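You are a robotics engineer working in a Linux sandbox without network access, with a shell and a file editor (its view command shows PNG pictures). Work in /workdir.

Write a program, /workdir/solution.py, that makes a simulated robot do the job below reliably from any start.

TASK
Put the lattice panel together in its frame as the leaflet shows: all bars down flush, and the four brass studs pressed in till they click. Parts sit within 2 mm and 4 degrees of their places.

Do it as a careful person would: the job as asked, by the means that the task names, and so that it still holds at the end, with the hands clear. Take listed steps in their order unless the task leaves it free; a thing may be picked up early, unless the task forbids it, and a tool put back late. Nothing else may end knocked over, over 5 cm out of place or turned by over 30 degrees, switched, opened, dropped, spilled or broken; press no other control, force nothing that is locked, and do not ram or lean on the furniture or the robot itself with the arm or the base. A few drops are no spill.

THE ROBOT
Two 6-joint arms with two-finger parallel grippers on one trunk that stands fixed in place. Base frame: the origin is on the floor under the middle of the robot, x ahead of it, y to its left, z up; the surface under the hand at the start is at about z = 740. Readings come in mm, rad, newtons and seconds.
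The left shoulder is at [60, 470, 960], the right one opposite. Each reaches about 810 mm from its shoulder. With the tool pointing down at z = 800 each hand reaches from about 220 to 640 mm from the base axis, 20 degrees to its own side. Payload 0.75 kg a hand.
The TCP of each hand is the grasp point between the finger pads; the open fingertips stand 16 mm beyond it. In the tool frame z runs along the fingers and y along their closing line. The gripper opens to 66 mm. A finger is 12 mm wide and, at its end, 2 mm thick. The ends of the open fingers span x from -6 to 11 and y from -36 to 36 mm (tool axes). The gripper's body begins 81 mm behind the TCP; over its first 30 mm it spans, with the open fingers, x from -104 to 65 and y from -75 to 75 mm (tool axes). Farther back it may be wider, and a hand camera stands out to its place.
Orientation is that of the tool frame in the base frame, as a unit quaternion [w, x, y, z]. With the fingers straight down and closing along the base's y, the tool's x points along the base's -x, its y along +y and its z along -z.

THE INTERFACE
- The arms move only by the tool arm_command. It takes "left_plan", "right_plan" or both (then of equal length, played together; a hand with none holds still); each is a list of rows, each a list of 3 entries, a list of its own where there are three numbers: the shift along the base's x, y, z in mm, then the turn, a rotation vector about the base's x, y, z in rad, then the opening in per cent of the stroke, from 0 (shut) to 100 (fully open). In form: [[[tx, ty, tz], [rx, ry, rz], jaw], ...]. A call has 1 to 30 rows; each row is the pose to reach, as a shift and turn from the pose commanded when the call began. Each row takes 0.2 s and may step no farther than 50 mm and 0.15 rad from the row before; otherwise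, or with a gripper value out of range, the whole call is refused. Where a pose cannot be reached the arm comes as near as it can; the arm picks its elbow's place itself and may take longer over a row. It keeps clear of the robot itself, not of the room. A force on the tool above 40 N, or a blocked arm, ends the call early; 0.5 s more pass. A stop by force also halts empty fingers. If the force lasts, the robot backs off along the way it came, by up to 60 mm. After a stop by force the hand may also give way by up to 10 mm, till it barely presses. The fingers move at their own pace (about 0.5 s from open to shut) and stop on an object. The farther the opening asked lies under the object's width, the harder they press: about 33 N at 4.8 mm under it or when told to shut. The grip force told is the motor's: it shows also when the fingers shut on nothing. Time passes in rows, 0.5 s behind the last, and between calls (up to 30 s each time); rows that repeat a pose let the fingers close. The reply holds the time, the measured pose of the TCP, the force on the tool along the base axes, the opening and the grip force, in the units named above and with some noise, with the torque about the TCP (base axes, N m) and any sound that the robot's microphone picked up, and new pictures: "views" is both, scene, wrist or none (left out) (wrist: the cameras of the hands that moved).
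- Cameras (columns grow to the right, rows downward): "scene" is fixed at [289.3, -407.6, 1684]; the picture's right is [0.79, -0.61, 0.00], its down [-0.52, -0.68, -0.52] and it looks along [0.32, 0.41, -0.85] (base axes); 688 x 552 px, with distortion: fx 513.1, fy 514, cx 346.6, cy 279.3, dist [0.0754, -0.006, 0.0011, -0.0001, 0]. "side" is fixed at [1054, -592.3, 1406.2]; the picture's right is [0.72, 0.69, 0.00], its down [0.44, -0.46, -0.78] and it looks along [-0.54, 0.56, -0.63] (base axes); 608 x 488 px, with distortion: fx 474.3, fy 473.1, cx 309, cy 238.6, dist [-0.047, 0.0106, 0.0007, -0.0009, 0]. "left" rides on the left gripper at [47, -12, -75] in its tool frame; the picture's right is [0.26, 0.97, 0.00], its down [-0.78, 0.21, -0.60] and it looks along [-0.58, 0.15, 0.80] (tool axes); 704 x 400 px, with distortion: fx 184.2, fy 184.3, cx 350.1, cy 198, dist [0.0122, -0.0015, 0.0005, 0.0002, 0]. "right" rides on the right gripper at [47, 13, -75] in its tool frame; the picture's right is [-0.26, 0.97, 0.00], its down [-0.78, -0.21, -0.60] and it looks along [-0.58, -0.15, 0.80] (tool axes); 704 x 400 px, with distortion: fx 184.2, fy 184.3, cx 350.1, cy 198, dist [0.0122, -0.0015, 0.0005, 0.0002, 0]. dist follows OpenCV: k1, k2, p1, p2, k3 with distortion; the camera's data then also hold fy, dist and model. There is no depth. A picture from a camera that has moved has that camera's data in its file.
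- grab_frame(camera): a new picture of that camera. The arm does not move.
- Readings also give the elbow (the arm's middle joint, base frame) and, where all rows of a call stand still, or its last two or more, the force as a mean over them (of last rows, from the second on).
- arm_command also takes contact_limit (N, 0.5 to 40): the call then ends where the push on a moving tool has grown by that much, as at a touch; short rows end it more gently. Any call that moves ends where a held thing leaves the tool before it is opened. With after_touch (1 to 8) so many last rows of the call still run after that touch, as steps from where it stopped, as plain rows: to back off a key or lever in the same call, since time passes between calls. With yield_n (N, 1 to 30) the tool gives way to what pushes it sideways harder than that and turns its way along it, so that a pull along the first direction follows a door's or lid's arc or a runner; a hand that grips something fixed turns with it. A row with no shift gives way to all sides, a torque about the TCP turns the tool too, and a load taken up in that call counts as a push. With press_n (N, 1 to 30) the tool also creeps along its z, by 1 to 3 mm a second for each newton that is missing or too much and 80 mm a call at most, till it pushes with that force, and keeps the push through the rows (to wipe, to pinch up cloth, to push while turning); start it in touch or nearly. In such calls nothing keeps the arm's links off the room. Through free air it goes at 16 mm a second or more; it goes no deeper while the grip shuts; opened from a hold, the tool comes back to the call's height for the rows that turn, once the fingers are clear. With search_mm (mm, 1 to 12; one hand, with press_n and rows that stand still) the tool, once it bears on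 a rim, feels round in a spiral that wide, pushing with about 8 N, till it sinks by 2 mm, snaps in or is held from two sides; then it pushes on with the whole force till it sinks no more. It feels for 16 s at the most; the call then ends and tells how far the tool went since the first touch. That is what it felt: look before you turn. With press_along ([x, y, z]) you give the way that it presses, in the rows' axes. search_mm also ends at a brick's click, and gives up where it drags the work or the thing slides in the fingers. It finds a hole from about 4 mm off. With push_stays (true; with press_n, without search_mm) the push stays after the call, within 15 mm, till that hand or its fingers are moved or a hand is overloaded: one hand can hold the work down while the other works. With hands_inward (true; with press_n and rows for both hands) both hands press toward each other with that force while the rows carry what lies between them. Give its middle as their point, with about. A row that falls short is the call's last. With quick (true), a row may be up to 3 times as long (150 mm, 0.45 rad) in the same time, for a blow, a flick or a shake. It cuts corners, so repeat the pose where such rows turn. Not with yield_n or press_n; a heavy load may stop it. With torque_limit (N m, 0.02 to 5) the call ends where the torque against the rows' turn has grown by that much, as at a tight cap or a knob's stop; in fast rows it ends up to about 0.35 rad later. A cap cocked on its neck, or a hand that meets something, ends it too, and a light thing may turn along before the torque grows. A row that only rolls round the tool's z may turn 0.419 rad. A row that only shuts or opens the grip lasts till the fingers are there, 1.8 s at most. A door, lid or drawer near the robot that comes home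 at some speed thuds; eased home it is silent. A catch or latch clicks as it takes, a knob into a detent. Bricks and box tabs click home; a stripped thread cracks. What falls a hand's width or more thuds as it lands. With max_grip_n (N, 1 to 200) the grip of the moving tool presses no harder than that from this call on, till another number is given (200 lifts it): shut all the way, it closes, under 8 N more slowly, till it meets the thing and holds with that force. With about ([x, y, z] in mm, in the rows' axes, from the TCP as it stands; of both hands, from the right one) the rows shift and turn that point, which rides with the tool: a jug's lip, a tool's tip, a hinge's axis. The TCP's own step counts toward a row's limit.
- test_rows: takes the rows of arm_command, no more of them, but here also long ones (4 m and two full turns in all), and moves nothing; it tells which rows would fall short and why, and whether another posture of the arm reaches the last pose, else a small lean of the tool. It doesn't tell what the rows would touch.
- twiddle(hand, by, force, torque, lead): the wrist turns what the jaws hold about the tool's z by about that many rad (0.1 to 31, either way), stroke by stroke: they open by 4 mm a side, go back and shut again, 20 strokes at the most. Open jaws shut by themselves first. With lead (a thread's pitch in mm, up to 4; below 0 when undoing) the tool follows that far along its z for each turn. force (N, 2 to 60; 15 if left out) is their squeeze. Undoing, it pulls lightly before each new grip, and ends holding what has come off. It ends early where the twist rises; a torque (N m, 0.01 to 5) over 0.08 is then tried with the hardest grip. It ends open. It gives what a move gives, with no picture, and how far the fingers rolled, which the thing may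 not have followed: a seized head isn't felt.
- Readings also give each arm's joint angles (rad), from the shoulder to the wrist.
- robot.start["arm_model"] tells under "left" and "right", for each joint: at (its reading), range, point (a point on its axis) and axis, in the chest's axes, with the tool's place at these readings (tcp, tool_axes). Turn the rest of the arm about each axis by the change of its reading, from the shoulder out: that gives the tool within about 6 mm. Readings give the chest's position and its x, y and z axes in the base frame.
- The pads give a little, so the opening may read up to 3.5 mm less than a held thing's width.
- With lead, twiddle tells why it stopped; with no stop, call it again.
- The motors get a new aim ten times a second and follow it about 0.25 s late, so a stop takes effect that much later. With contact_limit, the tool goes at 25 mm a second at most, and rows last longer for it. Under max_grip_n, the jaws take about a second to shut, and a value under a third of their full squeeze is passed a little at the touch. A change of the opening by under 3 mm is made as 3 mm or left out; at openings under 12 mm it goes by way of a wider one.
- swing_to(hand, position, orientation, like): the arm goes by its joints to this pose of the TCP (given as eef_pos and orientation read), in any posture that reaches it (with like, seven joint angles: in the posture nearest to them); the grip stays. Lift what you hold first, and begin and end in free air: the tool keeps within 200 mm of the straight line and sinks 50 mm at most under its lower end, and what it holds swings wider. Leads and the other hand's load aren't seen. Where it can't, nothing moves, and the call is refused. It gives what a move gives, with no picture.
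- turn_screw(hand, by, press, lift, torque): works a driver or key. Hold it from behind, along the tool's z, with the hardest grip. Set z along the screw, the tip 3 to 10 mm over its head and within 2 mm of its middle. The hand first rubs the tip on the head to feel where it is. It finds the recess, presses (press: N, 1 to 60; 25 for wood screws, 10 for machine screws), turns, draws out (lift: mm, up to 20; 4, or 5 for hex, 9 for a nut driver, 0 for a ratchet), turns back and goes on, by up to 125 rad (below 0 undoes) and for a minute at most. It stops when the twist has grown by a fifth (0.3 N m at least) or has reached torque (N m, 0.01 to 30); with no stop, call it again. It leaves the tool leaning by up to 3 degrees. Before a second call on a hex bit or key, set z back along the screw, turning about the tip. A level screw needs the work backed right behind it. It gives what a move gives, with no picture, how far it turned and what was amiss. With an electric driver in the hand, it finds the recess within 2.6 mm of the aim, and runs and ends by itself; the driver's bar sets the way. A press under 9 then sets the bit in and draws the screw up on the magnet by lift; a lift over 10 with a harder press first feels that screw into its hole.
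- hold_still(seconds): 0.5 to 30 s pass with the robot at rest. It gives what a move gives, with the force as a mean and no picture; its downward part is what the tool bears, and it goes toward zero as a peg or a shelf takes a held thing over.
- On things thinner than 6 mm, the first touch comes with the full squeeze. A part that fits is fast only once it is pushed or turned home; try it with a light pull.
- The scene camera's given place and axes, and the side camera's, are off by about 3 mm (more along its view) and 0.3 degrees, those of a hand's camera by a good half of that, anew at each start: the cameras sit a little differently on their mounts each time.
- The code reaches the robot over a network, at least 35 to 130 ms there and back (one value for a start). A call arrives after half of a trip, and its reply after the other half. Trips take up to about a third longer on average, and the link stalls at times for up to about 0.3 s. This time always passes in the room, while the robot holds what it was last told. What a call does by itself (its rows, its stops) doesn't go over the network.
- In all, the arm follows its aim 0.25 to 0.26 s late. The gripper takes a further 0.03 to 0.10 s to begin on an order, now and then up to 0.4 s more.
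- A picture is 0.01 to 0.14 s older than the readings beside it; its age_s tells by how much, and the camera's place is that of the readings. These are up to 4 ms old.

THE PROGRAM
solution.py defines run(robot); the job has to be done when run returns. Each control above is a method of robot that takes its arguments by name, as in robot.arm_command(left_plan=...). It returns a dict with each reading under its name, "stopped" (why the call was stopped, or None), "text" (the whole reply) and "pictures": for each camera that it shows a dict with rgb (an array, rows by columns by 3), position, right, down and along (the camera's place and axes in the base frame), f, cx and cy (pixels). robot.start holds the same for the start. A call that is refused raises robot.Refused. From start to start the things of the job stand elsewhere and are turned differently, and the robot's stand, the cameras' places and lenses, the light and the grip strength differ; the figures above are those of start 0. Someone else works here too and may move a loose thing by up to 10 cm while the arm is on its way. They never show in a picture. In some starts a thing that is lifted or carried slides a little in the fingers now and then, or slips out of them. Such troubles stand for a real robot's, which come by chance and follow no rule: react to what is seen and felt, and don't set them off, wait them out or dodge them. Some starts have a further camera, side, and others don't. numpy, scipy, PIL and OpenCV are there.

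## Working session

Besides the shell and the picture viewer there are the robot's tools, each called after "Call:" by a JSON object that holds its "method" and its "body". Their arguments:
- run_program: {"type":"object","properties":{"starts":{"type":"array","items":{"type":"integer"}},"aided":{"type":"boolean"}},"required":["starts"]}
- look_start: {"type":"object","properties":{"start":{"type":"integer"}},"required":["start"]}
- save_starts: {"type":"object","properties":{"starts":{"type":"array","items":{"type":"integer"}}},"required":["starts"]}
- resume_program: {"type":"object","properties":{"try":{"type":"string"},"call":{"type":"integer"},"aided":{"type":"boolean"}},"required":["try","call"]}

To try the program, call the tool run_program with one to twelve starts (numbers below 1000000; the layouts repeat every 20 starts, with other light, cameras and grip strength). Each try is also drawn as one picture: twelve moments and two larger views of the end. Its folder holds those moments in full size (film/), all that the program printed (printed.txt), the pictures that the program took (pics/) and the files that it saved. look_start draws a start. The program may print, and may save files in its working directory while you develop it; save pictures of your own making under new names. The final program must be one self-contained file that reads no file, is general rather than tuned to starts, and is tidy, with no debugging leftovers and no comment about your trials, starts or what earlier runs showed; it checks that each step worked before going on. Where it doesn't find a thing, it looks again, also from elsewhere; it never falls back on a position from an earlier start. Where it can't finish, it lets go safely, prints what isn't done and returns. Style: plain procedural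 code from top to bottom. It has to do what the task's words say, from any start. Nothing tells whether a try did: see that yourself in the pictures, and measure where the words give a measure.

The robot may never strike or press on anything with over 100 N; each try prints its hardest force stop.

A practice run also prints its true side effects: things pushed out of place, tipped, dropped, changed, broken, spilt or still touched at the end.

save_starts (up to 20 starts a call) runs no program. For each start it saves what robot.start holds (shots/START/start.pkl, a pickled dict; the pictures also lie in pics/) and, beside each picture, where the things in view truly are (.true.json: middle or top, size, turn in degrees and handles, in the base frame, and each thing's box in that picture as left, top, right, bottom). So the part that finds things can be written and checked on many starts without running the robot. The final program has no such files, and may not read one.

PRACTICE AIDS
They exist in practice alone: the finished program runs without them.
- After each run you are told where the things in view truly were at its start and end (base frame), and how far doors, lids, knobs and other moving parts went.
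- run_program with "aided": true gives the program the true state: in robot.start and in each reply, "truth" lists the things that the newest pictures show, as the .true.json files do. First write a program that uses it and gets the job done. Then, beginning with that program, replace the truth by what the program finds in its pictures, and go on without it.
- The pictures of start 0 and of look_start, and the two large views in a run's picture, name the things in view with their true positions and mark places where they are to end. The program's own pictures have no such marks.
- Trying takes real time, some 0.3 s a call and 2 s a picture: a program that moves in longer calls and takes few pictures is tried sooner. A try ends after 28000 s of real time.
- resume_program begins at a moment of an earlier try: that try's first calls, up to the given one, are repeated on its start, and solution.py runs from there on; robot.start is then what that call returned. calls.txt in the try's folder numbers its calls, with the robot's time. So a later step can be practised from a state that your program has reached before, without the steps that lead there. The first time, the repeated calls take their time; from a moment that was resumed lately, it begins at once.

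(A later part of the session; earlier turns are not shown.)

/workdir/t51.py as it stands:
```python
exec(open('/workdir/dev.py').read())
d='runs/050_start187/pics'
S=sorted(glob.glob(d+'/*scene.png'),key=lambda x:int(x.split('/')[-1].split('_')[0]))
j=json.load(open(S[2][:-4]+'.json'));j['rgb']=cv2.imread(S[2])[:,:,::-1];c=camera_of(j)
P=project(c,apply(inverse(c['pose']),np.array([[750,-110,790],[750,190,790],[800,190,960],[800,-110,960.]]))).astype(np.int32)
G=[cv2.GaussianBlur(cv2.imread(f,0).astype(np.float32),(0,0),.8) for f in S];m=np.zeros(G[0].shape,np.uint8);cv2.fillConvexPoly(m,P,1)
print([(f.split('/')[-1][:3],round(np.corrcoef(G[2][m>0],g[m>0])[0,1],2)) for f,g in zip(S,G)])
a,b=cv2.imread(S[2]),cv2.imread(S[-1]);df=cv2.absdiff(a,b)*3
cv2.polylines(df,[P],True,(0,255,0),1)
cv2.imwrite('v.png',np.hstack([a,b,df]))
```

View /workdir/runs/065_start202/film.png

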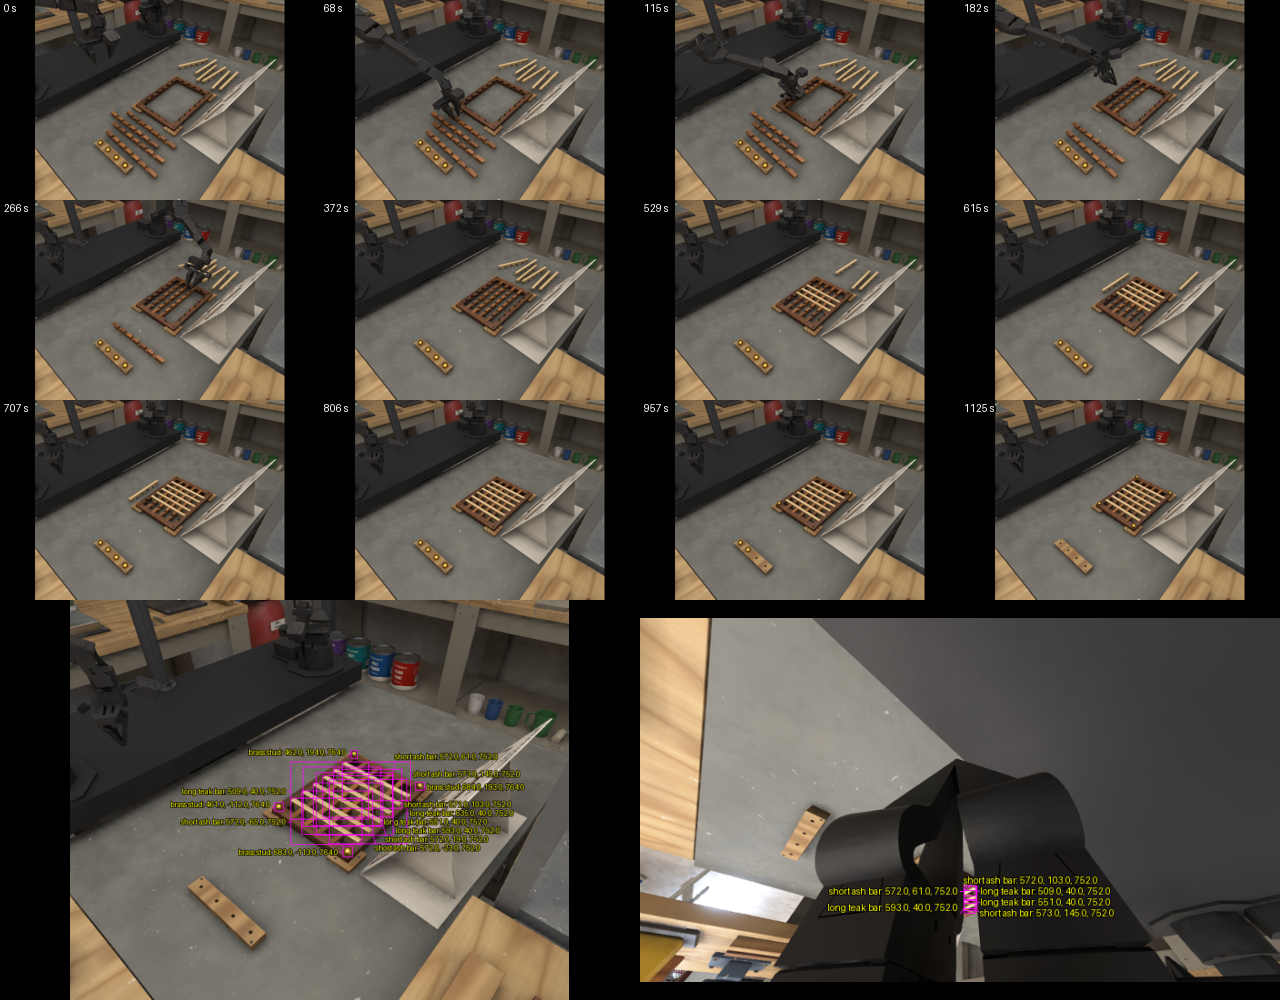

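View /workdir/v.png

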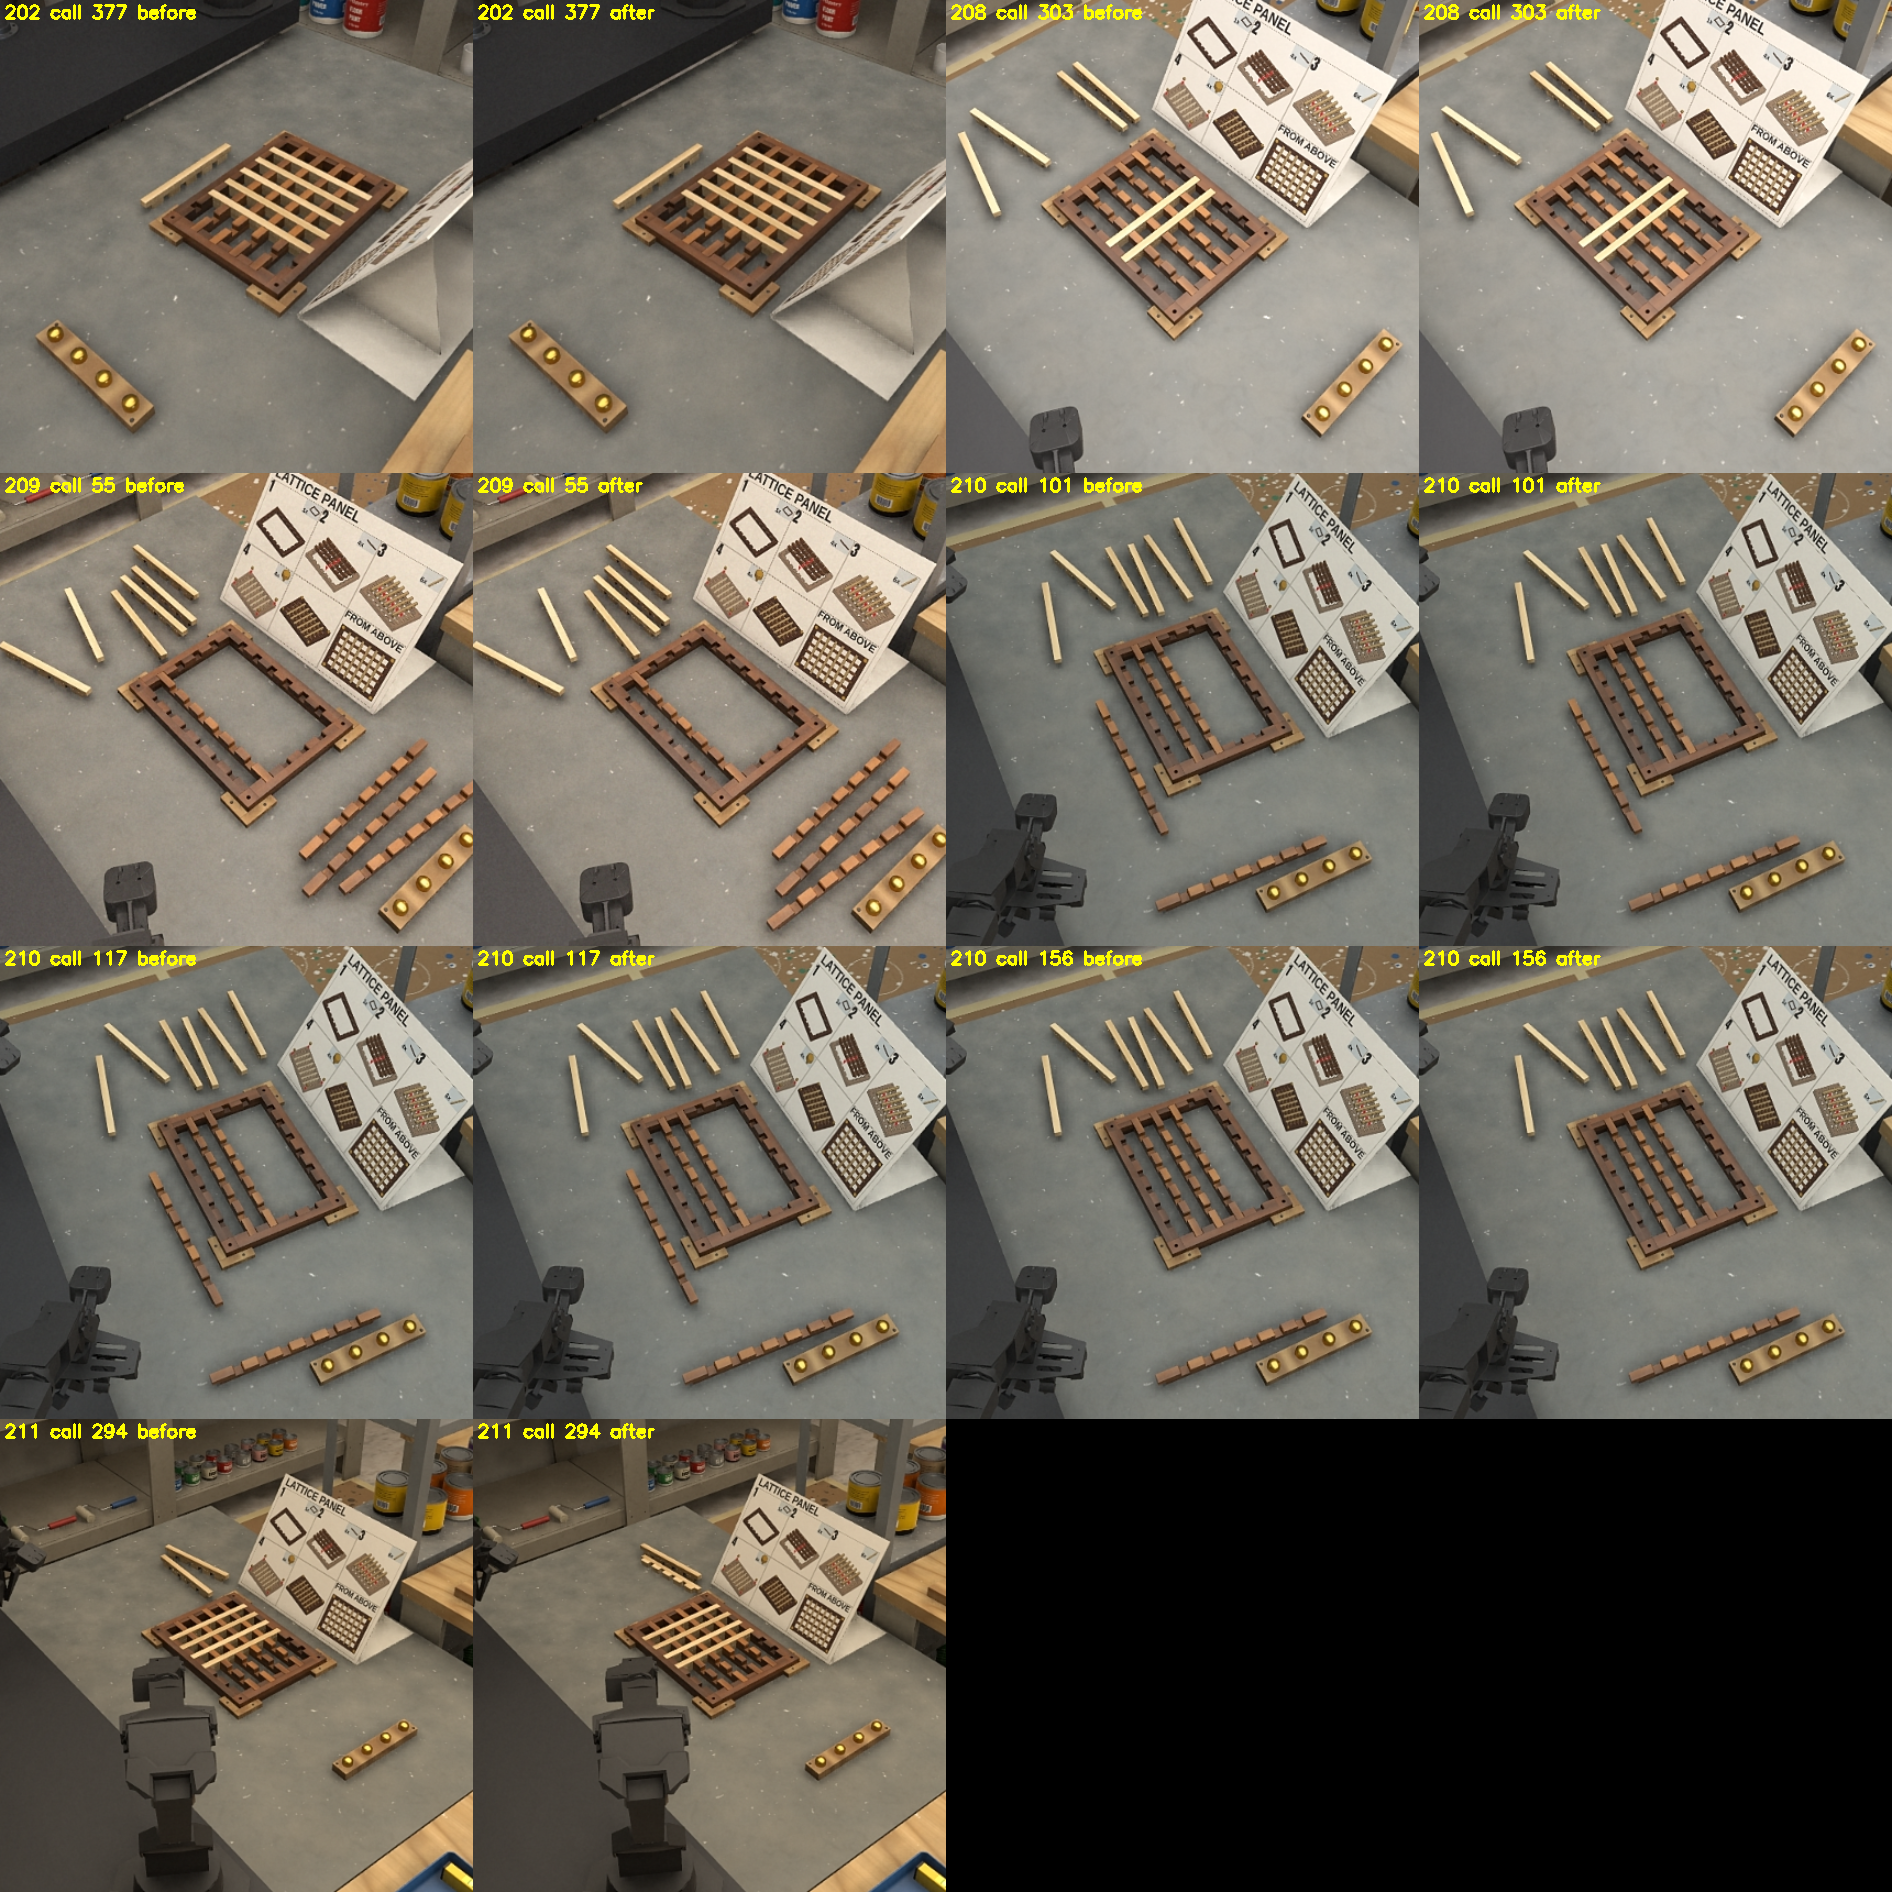

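```bash
cd /workdir && sed 's#runs/050_start187#runs/065_start202#' t51.py > t51b.py && python3 t51b.py && cp v.png v_leaf.png; python3 t54.py runs/065_start208 253 294 v2.png; cat t54.py
```

```text
[('000', np.float64(1.0)), ('006', np.float64(1.0)), ('025', np.float64(1.0)), ('074', np.float64(1.0)), ('106', np.float64(1.0)), ('129', np.float64(1.0)), ('158', np.float64(1.0)), ('184', np.float64(1.0)), ('220', np.float64(1.0)), ('249', np.float64(1.0)), ('279', np.float64(1.0)), ('308', np.float64(1.0)), ('334', np.float64(1.0)), ('355', np.float64(1.0)), ('381', np.float64(1.0)), ('407', np.float64(0.71)), ('424', np.float64(0.71)), ('425', np.float64(0.71)), ('464', np.float64(0.71)), ('484', np.float64(0.71)), ('525', np.float64(0.7)), ('546', np.float64(0.7)), ('585', np.float64(0.71)), ('615', np.float64(0.7))]
import sys,glob,cv2,numpy as np
d=sys.argv[1];a,b=int(sys.argv[2]),int(sys.argv[3])
calls=[l.split() for l in open(d+'/calls.txt')]
P=sorted((x for x in glob.glob(d+'/pics/*.png') if not x.split('/')[-1].startswith('000')),key=lambda x:int(x.split('/')[-1].split('_')[0]))
grabs=[c for c in calls if c[-1]=='grab_frame']
ims=[]
for p,c in zip(P,grabs):
    if a<=int(c[0])<=b:
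        im=cv2.imread(p)
        im=cv2.resize(im,(528,300)) if 'scene' not in p else cv2.resize(im[120:460,60:660],(528,300))
        cv2.putText(im,'call %s %ss %s'%(c[0],c[1],p.split('/')[-1]),(4,18),0,.6,(0,255,255),2);ims.append(im)
while len(ims)%3: ims.append(ims[0]*0)
cv2.imwrite(sys.argv[4] if len(sys.argv)>4 else 'v.png',np.vstack([np.hstack(ims[i:i+3]) for i in range(0,len(ims),3)]))
```

View /workdir/v_leaf.png

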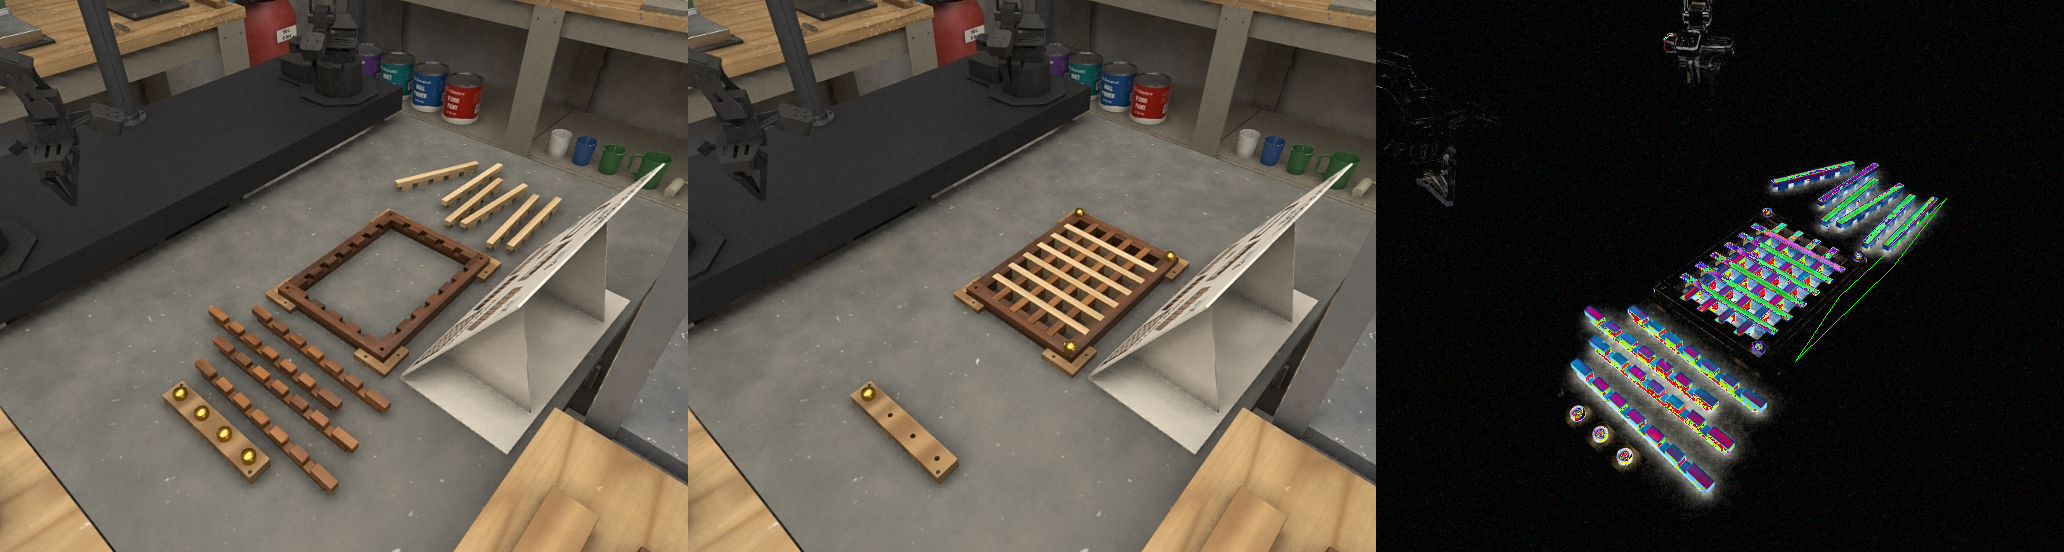

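View /workdir/v2.png

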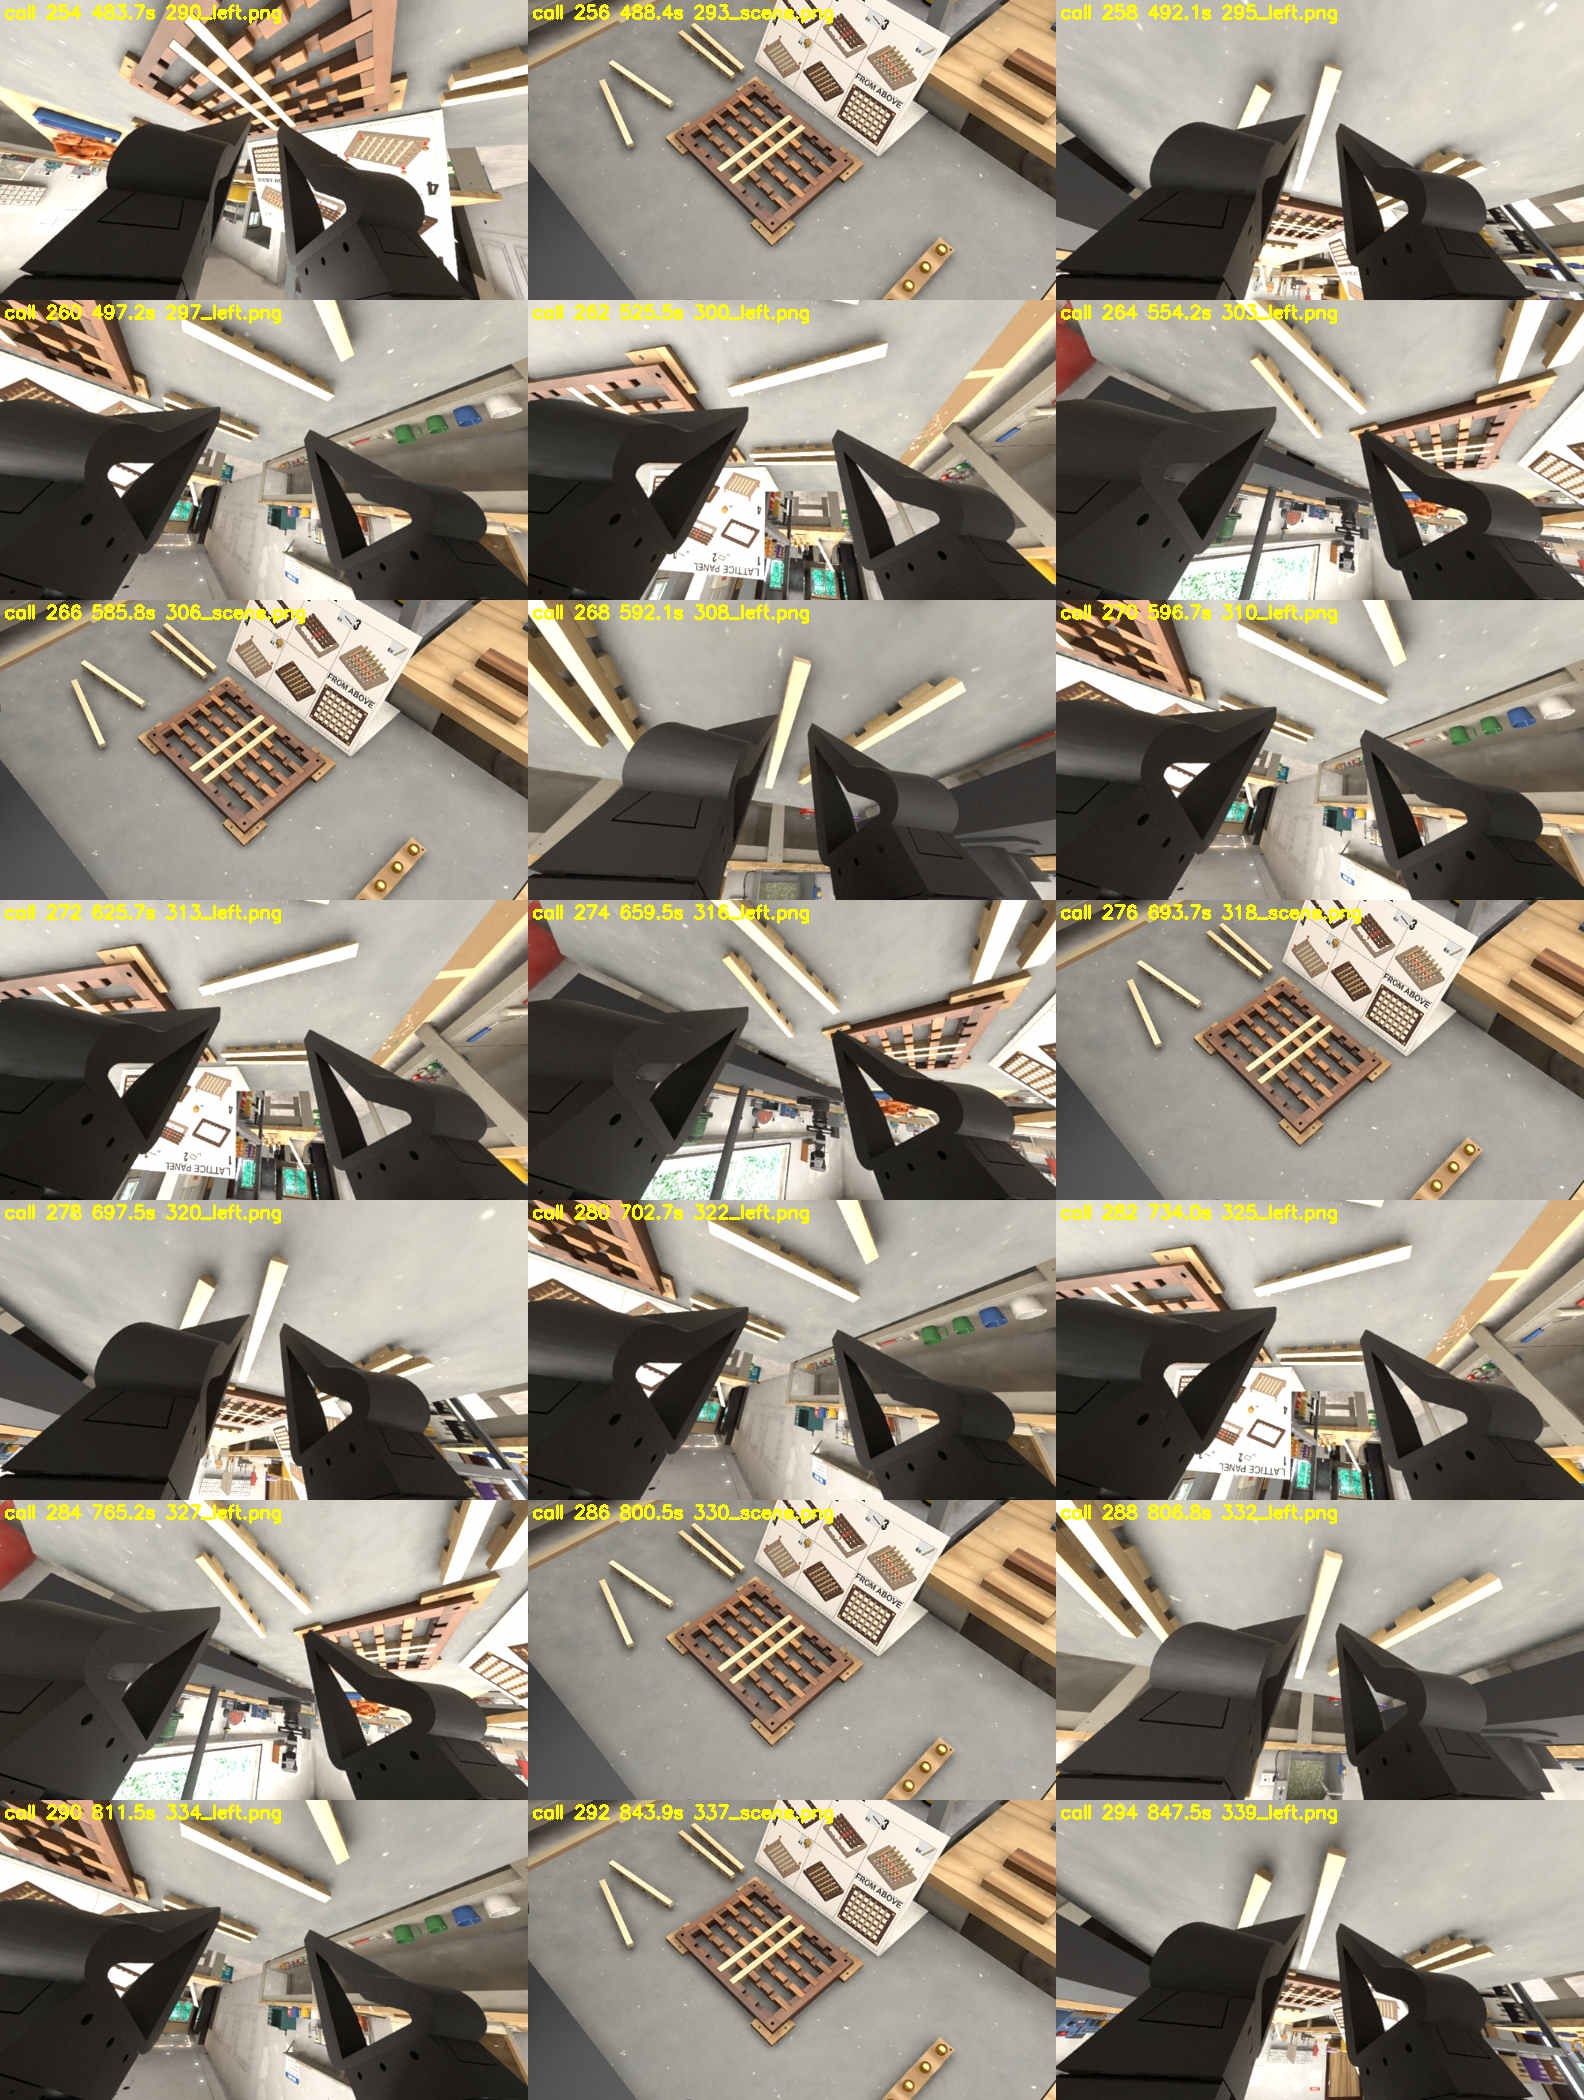

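```bash
cd /workdir && wc -l src/*.py && cat src/00_head.py src/10*.py src/2*.py
```

```text
   69 src/00_head.py
  118 src/10_shapes.py
  229 src/20_vision.py
  223 src/30_arms.py
  118 src/40_look.py
  322 src/50_plan.py
  356 src/55_find.py
  210 src/60_bars.py
  142 src/70_studs.py
  119 src/80_main.py
 1906 total
"""Assemble the lattice panel: long bars, short bars, then the four studs.

Lengths are in mm, angles in rad unless a name or comment says degrees. A pose is
a 4 x 4 matrix in the base frame.
"""
from contextlib import suppress
from itertools import islice, product

import cv2
import numpy as np
from scipy.spatial import ConvexHull
from scipy.spatial.transform import Rotation

HANDS = ("left", "right")
X, Y, UP = np.eye(3)


# ---------------------------------------------------------------- poses

def turn(vector):
    return Rotation.from_rotvec(vector).as_matrix()


def turn_vector(matrix):
    return Rotation.from_matrix(matrix).as_rotvec()


def pose_of(position, axes=np.eye(3)):
    pose = np.eye(4)
    pose[:3, :3], pose[:3, 3] = axes, position
    return pose


def flat_pose(x, y, z, yaw):
    return pose_of([x, y, z], turn(UP * yaw))


def inverse(pose):
    return pose_of(-pose[:3, :3].T @ pose[:3, 3], pose[:3, :3].T)


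def apply(pose, points):
    return np.asarray(points, float) @ pose[:3, :3].T + pose[:3, 3]


def nudged(pose, step):
    """The pose shifted by step[:3] and turned about its own origin by step[3:]."""
    return pose_of(pose[:3, 3] + step[:3], turn(step[3:]) @ pose[:3, :3])


def turned_about(pose, point, vector):
    return pose_of(point, turn(vector)) @ pose_of(-point) @ pose


def raised(pose, height):
    return pose_of(pose[:3, 3] + UP * height, pose[:3, :3])


def difference(goal, pose):
    """The step that nudges pose onto goal."""
    return np.r_[goal[:3, 3] - pose[:3, 3], turn_vector(goal[:3, :3] @ pose[:3, :3].T)]


def yaw_of(pose):
    return np.arctan2(pose[1, 0], pose[0, 0])


def length(vector):
    return float(np.linalg.norm(vector))


# ---------------------------------------------------------------- the parts

TABLE_Z = 740.0
PITCH = 42.0                    # from one bar of the lattice to the next
HEIGHT, WIDTH = 24.0, 14.0      # section of a bar
NOTCH, CHAMFER = 14.4, 1.5
TOOTH = PITCH - NOTCH           # what stands between two notches
RAIL, TENON = 26.0, 12.0
LONG_PLACES = PITCH * (np.arange(4) - 1.5)
SHORT_PLACES = PITCH * (np.arange(6) - 2.5)
CELL_PLACES = PITCH * np.array(list(product(range(-3, 4), range(-2, 3), [0])))
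INNER = np.array([140.0, 98.0])     # half the frame's opening
HEAD_RADIUS, HEAD_HEIGHT, PIN_RADIUS, PIN_LENGTH = 10.3, 14.0, 3.0, 14.0
STUD_TILT = 62.5                # degrees from upright of a stud that lies on its rim and its pin
PROUD = 2.0                     # how high a stud stands in its hole before it is pressed
HOLDER_HEIGHT, HOLDER_PLACES = 18.0, 52.0 * (np.arange(4) - 1.5)
CLEAT_LENGTH, CLEAT_WIDTH, CLEAT_HEIGHT = 49.0, 18.0, 10.0

# Brightness of an upturned face against the table's, and how far the colour leans to red.
LOOKS = {"table": (1.0, 0.0), "frame": (0.8, 0.3), "teak": (1.0, 0.38), "ash": (1.7, 0.2),
         "brass": (1.0, 0.65), "pine": (1.2, 0.3)}


def block(xs, ys, zs):
    return np.array([[x, y, z] for x in xs for y in ys for z in zs], float)


def tooth(x0, x1, ys, root, tip, chamfers=(CHAMFER, CHAMFER)):
    """A block between two notches; the edges of its tip that face them are chamfered."""
    back = np.sign(root - tip)
    outline = [(x0, root), (x1, root), (x0, tip + back * chamfers[0]), (x0 + chamfers[0], tip),
               (x1, tip + back * chamfers[1]), (x1 - chamfers[1], tip)]
    return np.array([[x, y, z] for x, z in outline for y in ys], float)


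def teeth(places, end, ys, root, tip, end_chamfer=0.0):
    starts, stops = np.r_[-end, places + NOTCH / 2], np.r_[places - NOTCH / 2, end]
    return [tooth(a, b, ys, root, tip, (end_chamfer if a == -end else CHAMFER, end_chamfer if b == end else CHAMFER))
            for a, b in zip(starts, stops)]


def lathe(outline, sides=20):
    angles = np.arange(sides) * 2 * np.pi / sides
    return np.array([[r * np.cos(a), r * np.sin(a), z] for r, z in outline for a in angles])


def shape_of(pieces, material, spacing=1.5):
    """A union of convex pieces: their planes for ray casting, and points along their edges."""
    planes, edges = [], []
    for corners in pieces:
        hull = ConvexHull(corners)
        planes.append(np.unique(hull.equations.round(6), axis=0))
        for i, neighbours in enumerate(hull.neighbors):
            for k, j in enumerate(neighbours):
                n, m = hull.equations[i, :3], hull.equations[j, :3]
                if i < j and n @ m < 0.9999:
                    a, b = corners[np.delete(hull.simplices[i], k)]
                    span = length(b - a)
                    count = max(1, int(span / spacing))
                    edges += [np.r_[a + (b - a) * (s + 0.5) / count, (b - a) / span, n, m, span / count]
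                              for s in range(count)]
    most = max(len(p) for p in planes)
    edges = np.array(edges)
    return {"planes": np.array([np.resize(p, (most, 4)) for p in planes]), "material": material,
            "low": np.array([p.min(0) for p in pieces]), "high": np.array([p.max(0) for p in pieces]),
            "points": edges[:, :3], "tangents": edges[:, 3:6], "faces": edges[:, 6:12].reshape(-1, 2, 3),
            "spans": edges[:, 12], "lottery": np.arange(len(edges)) * 0.618034 % 1}


def frame_shape():
    """The frame's x runs along the long bars; its origin is at half its height."""
    pieces, h = [], HEIGHT / 2
    for axis, places in ((0, SHORT_PLACES), (1, LONG_PLACES)):
        along, out = INNER[axis], INNER[1 - axis]
        ends = (-along - RAIL * (axis == 0), along + RAIL * (axis == 0))
        rail = [block(ends, (out + TENON + 0.3, out + RAIL), (-h, h)), block(ends, (out, out + TENON + 0.3), (-h, 0))]
        rail += teeth(places, ends[1], (out, out + TENON + 0.3), 0, h)
        for side in (1, -1):
            pieces += [(p * [1, side, 1])[:, [axis, 1 - axis, 2]] for p in rail]
    return shape_of(pieces, "frame")


def cleats_shape():
    """The angles on the table that hold the frame's corners, in the frame's axes."""
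    (x, y), zs = INNER + RAIL, (-HEIGHT / 2, CLEAT_HEIGHT - HEIGHT / 2)
    angle = [block((x - CLEAT_LENGTH, x + CLEAT_WIDTH), (y, y + CLEAT_WIDTH), zs),
             block((x, x + CLEAT_WIDTH), (y - CLEAT_LENGTH, y), zs)]
    return shape_of([piece * mirror for piece in angle for mirror in block((1, -1), (1, -1), (1,))], "pine")


def long_bar_shape():
    ys, h = (-WIDTH / 2, WIDTH / 2), HEIGHT / 2
    spine = tooth(0.3 - INNER[0], INNER[0] - 0.3, ys, 0, -h)
    return shape_of([spine] + teeth(SHORT_PLACES, INNER[0] + TENON, ys, 0, h), "teak")


def short_bar_shape():
    ys, h, end = (-WIDTH / 2, WIDTH / 2), HEIGHT / 2, INNER[1] + TENON
    spine = block((-end, end), ys, (0, h))
    return shape_of([spine] + teeth(LONG_PLACES, INNER[1] - 0.3, ys, 0, -h, CHAMFER), "ash")


def stud_shape():
    """The stud's origin is the middle of its head's underside."""
    head = lathe([(HEAD_RADIUS, 0)] + [(HEAD_RADIUS * r, HEAD_HEIGHT - 4.5 * r * r) for r in (1, 0.7, 0.25)])
    pin = lathe([(PIN_RADIUS, 0), (PIN_RADIUS, 2 - PIN_LENGTH), (PIN_RADIUS - 1, -PIN_LENGTH)])
    return shape_of([head, pin], "brass", 0.8)


SHAPES = {"frame": frame_shape(), "long": long_bar_shape(), "short": short_bar_shape(), "stud": stud_shape(),
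          "holder": shape_of([block((-100, 100), (-18, 18), (-HOLDER_HEIGHT, 0))], "pine"), "cleats": cleats_shape()}

# One shut finger in the tool's axes: blade, knuckle and root.
FINGER = [np.vstack([block((-4, 7), (0, 2), (17,)), block((-23, 22), (6, 26), (-52,))]),
          lathe([(12, 6), (12, 26)], 12)[:, [0, 2, 1]] + [15, 0, -47],
          block((-22, 20), (6, 25), (-50, -68, -81))]


# ---------------------------------------------------------------- cameras and model fitting

RIGID = np.zeros((6, 0))        # the spread of what may not move in a fit


def camera_of(picture):
    """A picture's camera, with its image in colours relative to the table's."""
    axes = np.array([picture["right"], picture["down"], picture["along"]], float).T
    rgb = cv2.GaussianBlur(picture["rgb"].astype(np.float32), (0, 0), 0.6)
    total = rgb.sum(2)
    grey = (np.ptp(rgb, axis=2) < 0.12 * total) & (total > 0.6 * np.percentile(total, 60)) & (rgb.max(2) < 245)
    table = np.median(rgb[grey], axis=0) if grey.sum() > 500 else np.full(3, 130.0)
    return {"pose": pose_of(picture["position"], Rotation.from_matrix(axes).as_matrix()),
            "focal": np.array([picture["f"], picture.get("fy", picture["f"])]),
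            "centre": np.array([picture["cx"], picture["cy"]]), "dist": picture.get("dist", np.zeros(5)),
            "image": (rgb / table).astype(np.float32), "glare": 235 / table, "hidden": np.zeros(rgb.shape[:2], bool)}


def project(camera, points):
    """Pixels of points that are given in the camera's own axes."""
    depth = np.maximum(points[..., 2], 1e-3)
    x, y = np.clip(points[..., 0] / depth, -2.6, 2.6), np.clip(points[..., 1] / depth, -2.6, 2.6)
    k1, k2, p1, p2, k3 = camera["dist"]
    r2 = x * x + y * y
    radial = 1 + r2 * (k1 + r2 * (k2 + r2 * k3))
    u = x * radial + 2 * p1 * x * y + p2 * (r2 + 2 * x * x)
    v = y * radial + p1 * (r2 + 2 * y * y) + 2 * p2 * x * y
    return np.stack([u, v], -1) * camera["focal"] + camera["centre"]


def in_view(camera, pixels):
    """Which of the pixels lie in the picture and are not hidden by the robot."""
    rows, columns = camera["hidden"].shape
    u, v = pixels[..., 0].round().astype(int), pixels[..., 1].round().astype(int)
    inside = (u > 2) & (u < columns - 3) & (v > 2) & (v < rows - 3)
    return inside & ~camera["hidden"][v.clip(0, rows - 1), u.clip(0, columns - 1)]


def hide(camera, points, margin):
    """Mark the outline of a convex thing as hiding what lies behind it."""
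    points = apply(inverse(camera["pose"]), points)
    points = points[points[:, 2] > 3]
    if len(points) > 2:
        mask = np.zeros(camera["hidden"].shape, np.uint8)
        outline = cv2.convexHull(project(camera, points).round().astype(np.int32))
        cv2.fillConvexPoly(mask, outline, 1)
        cv2.polylines(mask, [outline], True, 1, 2 * margin)
        camera["hidden"] |= mask > 0


def hide_fingers(camera, tool, opening):
    for piece in FINGER:
        for side in (1, -1):
            hide(camera, apply(tool, (piece + [0, opening / 2, 0]) * [1, side, 1]), 4)


def sample(image, pixels):
    pixels = pixels.astype(np.float32)
    return cv2.remap(image, pixels[..., 0], pixels[..., 1], cv2.INTER_LINEAR, borderMode=cv2.BORDER_REPLICATE)


def tone(rgb):
    """Log brightness and (weighted) redness of colours that are relative to the table's."""
    redness = (rgb[..., 0] - rgb[..., 2]) / (rgb[..., 0] + rgb[..., 2] + 0.08)
    return np.stack([np.log(rgb.mean(-1) + 0.04), 2.5 * redness], -1)


def cast(origin, rays, things):
    """For each ray: how far it gets, the thing it meets (-1: the table) and that face's normal."""
    far = np.where(rays[:, 2] < -1e-6, (TABLE_Z - origin[2]) / np.minimum(rays[:, 2], -1e-6), 1e6)
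    met, normals = np.full(len(rays), -1), np.tile(UP, (len(rays), 1))
    for index, thing in enumerate(things):
        shape, axes = SHAPES[thing["kind"]], thing["pose"][:3, :3]
        start, way = apply(inverse(thing["pose"]), origin), rays @ axes + 1e-9
        a, b = (shape["low"].min(0) - start) / way, (shape["high"].max(0) - start) / way
        near = np.flatnonzero(np.minimum(a, b).max(1).clip(0) < np.maximum(a, b).min(1))
        a, b = (shape["low"] - start) / way[near, None], (shape["high"] - start) / way[near, None]
        ray, piece = np.nonzero(np.minimum(a, b).max(2).clip(0) < np.maximum(a, b).min(2))
        ray, planes = near[ray], shape["planes"][piece]
        slope = np.einsum("nkj,nj->nk", planes[..., :3], way[ray]) + 1e-12
        crossing = -(planes[..., :3] @ start + planes[..., 3]) / slope
        entries = np.where(slope < 0, crossing, -np.inf)
        entry = entries.max(1)
        hit = np.flatnonzero((entry > 0) & (entry < np.where(slope > 0, crossing, np.inf).min(1)) & (entry < far[ray]))
        hit = hit[np.argsort(-entry[hit])]
        far[ray[hit]], met[ray[hit]] = entry[hit], index
        normals[ray[hit]] = planes[hit, entries[hit].argmax(1), :3] @ axes.T
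    return far, met, normals


def expected_tone(things, met, normals):
    """The tones that the faces which some rays have met should have."""
    looks = np.array([LOOKS[SHAPES[t["kind"]]["material"]] for t in things] + [LOOKS["table"]])[met]
    shade = np.where(looks[:, 1] > 0.6, 0.9, 0.42 + 0.58 * normals[:, 2].clip(0) ** 1.5)
    return np.stack([np.log(looks[:, 0] * shade + 0.04), 2.5 * looks[:, 1]], -1)


def edge_points(camera, things, gap=4.0):
    """Points on the edges that the camera should see, with the change of tone across each."""
    eye, to_camera = camera["pose"][:3, 3], inverse(camera["pose"])
    found = [np.zeros((0, 9))]
    for index, thing in enumerate(things):
        if thing.get("unsure") or thing.get("backdrop"):
            continue
        shape, placed = SHAPES[thing["kind"]], to_camera @ thing["pose"]
        points = apply(placed, shape["points"])
        facing = np.einsum("nkj,nj->nk", shape["faces"] @ placed[:3, :3].T, points) < 0
        crease = (shape["faces"][:, 0] * shape["faces"][:, 1]).sum(1) < 0.8
        keep = np.flatnonzero((points[:, 2] > 12) & ((facing[:, 0] != facing[:, 1]) | (facing[:, 0] & crease)))
        pixels = project(camera, points[keep])
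        along = project(camera, points[keep] + 0.1 * shape["tangents"][keep] @ placed[:3, :3].T) - pixels
        size = np.linalg.norm(along, axis=1) + 1e-9
        ok = in_view(camera, pixels) & (shape["lottery"][keep] * gap < 10 * size * shape["spans"][keep])
        across = along[:, ::-1] * [-1, 1] / size[:, None]
        found.append(np.c_[np.full(len(keep), index), shape["points"][keep], points[keep], across][ok])
    found = np.vstack(found)
    owner, points, across = found[:, 0].astype(int), found[:, 4:7], found[:, 7:9]
    aside = np.c_[across / camera["focal"], np.zeros(len(found))] * points[:, 2:]
    rays = np.vstack([points, points - aside, points + aside]) @ camera["pose"][:3, :3].T
    far, met, normals = cast(eye, rays, things)
    tones = expected_tone(things, met, normals).reshape(3, -1, 2)
    step, met = tones[2] - tones[1], met.reshape(3, -1)
    unsure = np.array([bool(t.get("unsure")) for t in things] + [False])
    ok = (far[:len(found)] > 1 - 0.4 / np.linalg.norm(points, axis=1)) & (np.linalg.norm(step, axis=1) > 0.25)
    ok &= ((met[1] == owner) | (met[2] == owner)) & ~unsure[met[1]] & ~unsure[met[2]]
    return {"owner": owner[ok], "local": found[ok, 1:4], "across": across[ok], "step": step[ok], "tones": tones[1:, ok]}


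def edge_profiles(camera, edges, pixels, reach):
    """How well each pixel across each edge point looks like that edge, and where its steepest spot is."""
    offsets = np.arange(-reach - 3, reach + 4)
    across = edges["across"][:, None]
    line = pixels[:, None] + offsets[None, :, None] * across
    rgb = sum(sample(camera["image"], line + k * across[..., ::-1] * [-1, 1]) for k in (-1, 0, 1)) / 3
    slope = np.linalg.norm(rgb[:, 2:] - rgb[:, :-2], axis=2)
    before, here, after = slope[:, 1:-3], slope[:, 2:-2], slope[:, 3:-1]
    tones = tone(rgb)
    change = (tones[:, 5:-1] + tones[:, 4:-2] - tones[:, 2:-4] - tones[:, 1:-5]) / 2
    size = np.linalg.norm(change, axis=2) + 1e-6
    wanted = np.linalg.norm(edges["step"], axis=1)[:, None]
    agreement = np.einsum("nsj,nj->ns", change, edges["step"]) / size / wanted
    score = ((agreement - 0.3) / 0.5).clip(0, 1) * (size / (0.45 * wanted)).clip(0, 1) ** 2
    score *= (here >= before) & (here > after) & in_view(camera, line[:, 3:-3])
    exact = offsets[3:-3] + 0.5 * (after - before) / np.maximum(2 * here - before - after, 1e-6)
    return score, exact


def edge_pixels(camera, things, edges):
    """The edge points in the picture, in the camera's axes, and from their things' origins."""
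    poses = np.array([t["pose"] for t in things])[edges["owner"]]
    levers = np.einsum("nij,nj->ni", poses[:, :3, :3], edges["local"])
    points = apply(inverse(camera["pose"]), levers + poses[:, :3, 3])
    return project(camera, points), points, levers


def fit(camera, things, spread, reaches=(14, 10, 7, 5, 3, 2, 2)):
    """Move the camera and the things till their edges lie on the picture's.

    spread is a 6 x k matrix whose columns are the likely errors of the camera's pose; a thing's own
    "spread" is the same for it. Each thing gets "seen" (edge points in view) and "match" (the share
    of them that the picture bears out).
    """
    movers = [camera] + things
    bases = [spread] + [t.get("spread", RIGID) for t in things]
    first = np.cumsum([0] + [b.shape[1] for b in bases])
    state, stiffness = np.zeros(first[-1]), np.eye(first[-1])
    for reach in reaches:
        edges = edge_points(camera, things, 4.0 if reach < 6 else 7.0)
        owner = edges["owner"]
        if len(owner) == 0:
            break
        start = edge_pixels(camera, things, edges)[0]
        score, exact = edge_profiles(camera, edges, start, reach + 1)
        for width in np.array([0.7, 0.5, 0.35, 0.3]) * reach:
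            pixels, points, levers = edge_pixels(camera, things, edges)
            misses = exact - ((pixels - start) * edges["across"]).sum(1)[:, None]
            weights = score * np.exp(-0.5 * (misses / width) ** 2)
            rows, best = np.arange(len(owner)), weights.argmax(1)
            miss, weight = misses[rows, best], weights[rows, best] / (2.0 * width) ** 2
            pull = edges["across"] * camera["focal"] / points[:, 2:]
            pull = np.c_[pull, -(pull * points[:, :2]).sum(1) / points[:, 2]] @ camera["pose"][:3, :3].T
            rays = points @ camera["pose"][:3, :3].T
            jacobian = np.zeros((len(owner), first[-1]))
            jacobian[:, :first[1]] = -np.c_[pull, np.cross(rays, pull)] @ spread
            for index in range(len(things)):
                mine, columns = owner == index, slice(first[index + 1], first[index + 2])
                jacobian[mine, columns] = np.c_[pull[mine], np.cross(levers[mine], pull[mine])] @ bases[index + 1]
            stiffness = jacobian.T @ (jacobian * weight[:, None]) + np.eye(first[-1])
            change = np.linalg.solve(stiffness, jacobian.T @ (weight * miss) - state)
            state += change
            for mover, basis, a, b in zip(movers, bases, first, first[1:]):
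                mover["pose"] = nudged(mover["pose"], basis @ change[a:b])
    covariance = np.linalg.inv(stiffness)
    good = np.zeros(0, bool) if len(owner) == 0 else (np.abs(miss) < 1.0) & (score[rows, best] > 0.3)
    for index, (mover, basis, a, b) in enumerate(zip(movers, bases, first, first[1:])):
        mine = (owner == index - 1) if index else np.ones(len(owner), bool)
        mover["seen"], mover["match"] = int(mine.sum()), good[mine].sum() / max(mine.sum(), 1)
        mover["doubt"] = basis @ covariance[a:b, a:b] @ basis.T


def best_steps(camera, things, mover, spread, count=3):
    """Nudges of the camera or of one thing, out of many within the spread, that suit the picture best."""
    edges = edge_points(camera, things, 6.0)
    mine = np.flatnonzero([mover is camera or mover is things[i] for i in edges["owner"]])
    if len(mine) < 8:
        return [np.zeros(6)]
    edges = {key: edges[key][mine[::1 + len(mine) // 260]] for key in ("owner", "local", "across", "step")}
    _, points, levers = edge_pixels(camera, things, edges)
    axes, dice = camera["pose"][:3, :3], np.random.default_rng(0)
    levers = points @ axes.T if mover is camera else levers
    tones, wanted = tone(camera["image"]), edges["step"] / (edges["step"] ** 2).sum(1)[:, None]
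    tries = dice.normal(size=(2400, spread.shape[1]))
    for blur, scatter in ((2.5, 0.3), (2.0, 0.15), (1.3, 0.07), (1.0, 0.0)):
        steps = tries @ spread.T * (-1 if mover is camera else 1)
        moved = points + (steps[:, None, :3] + np.cross(steps[:, None, 3:], levers)) @ axes
        pixels, soft = project(camera, moved), cv2.GaussianBlur(tones, (0, 0), blur)
        aside = 1.3 * blur * edges["across"]
        change = sample(soft, pixels + aside) - sample(soft, pixels - aside)
        scores = np.where(in_view(camera, pixels), (change * wanted).sum(2).clip(-0.2, 0.6), 0.1).mean(1)
        tries = tries[np.argsort(0.002 * (tries ** 2).sum(1) - scores)]
        if scatter:
            tries = np.repeat(tries[:50], 20, axis=0) + scatter * dice.normal(size=(1000, spread.shape[1]))
    chosen = [tries[0]]
    for candidate in tries[:500]:
        if len(chosen) < count and min(length(candidate - c) for c in chosen) > 0.8:
            chosen.append(candidate)
    return [spread @ c for c in chosen]
```

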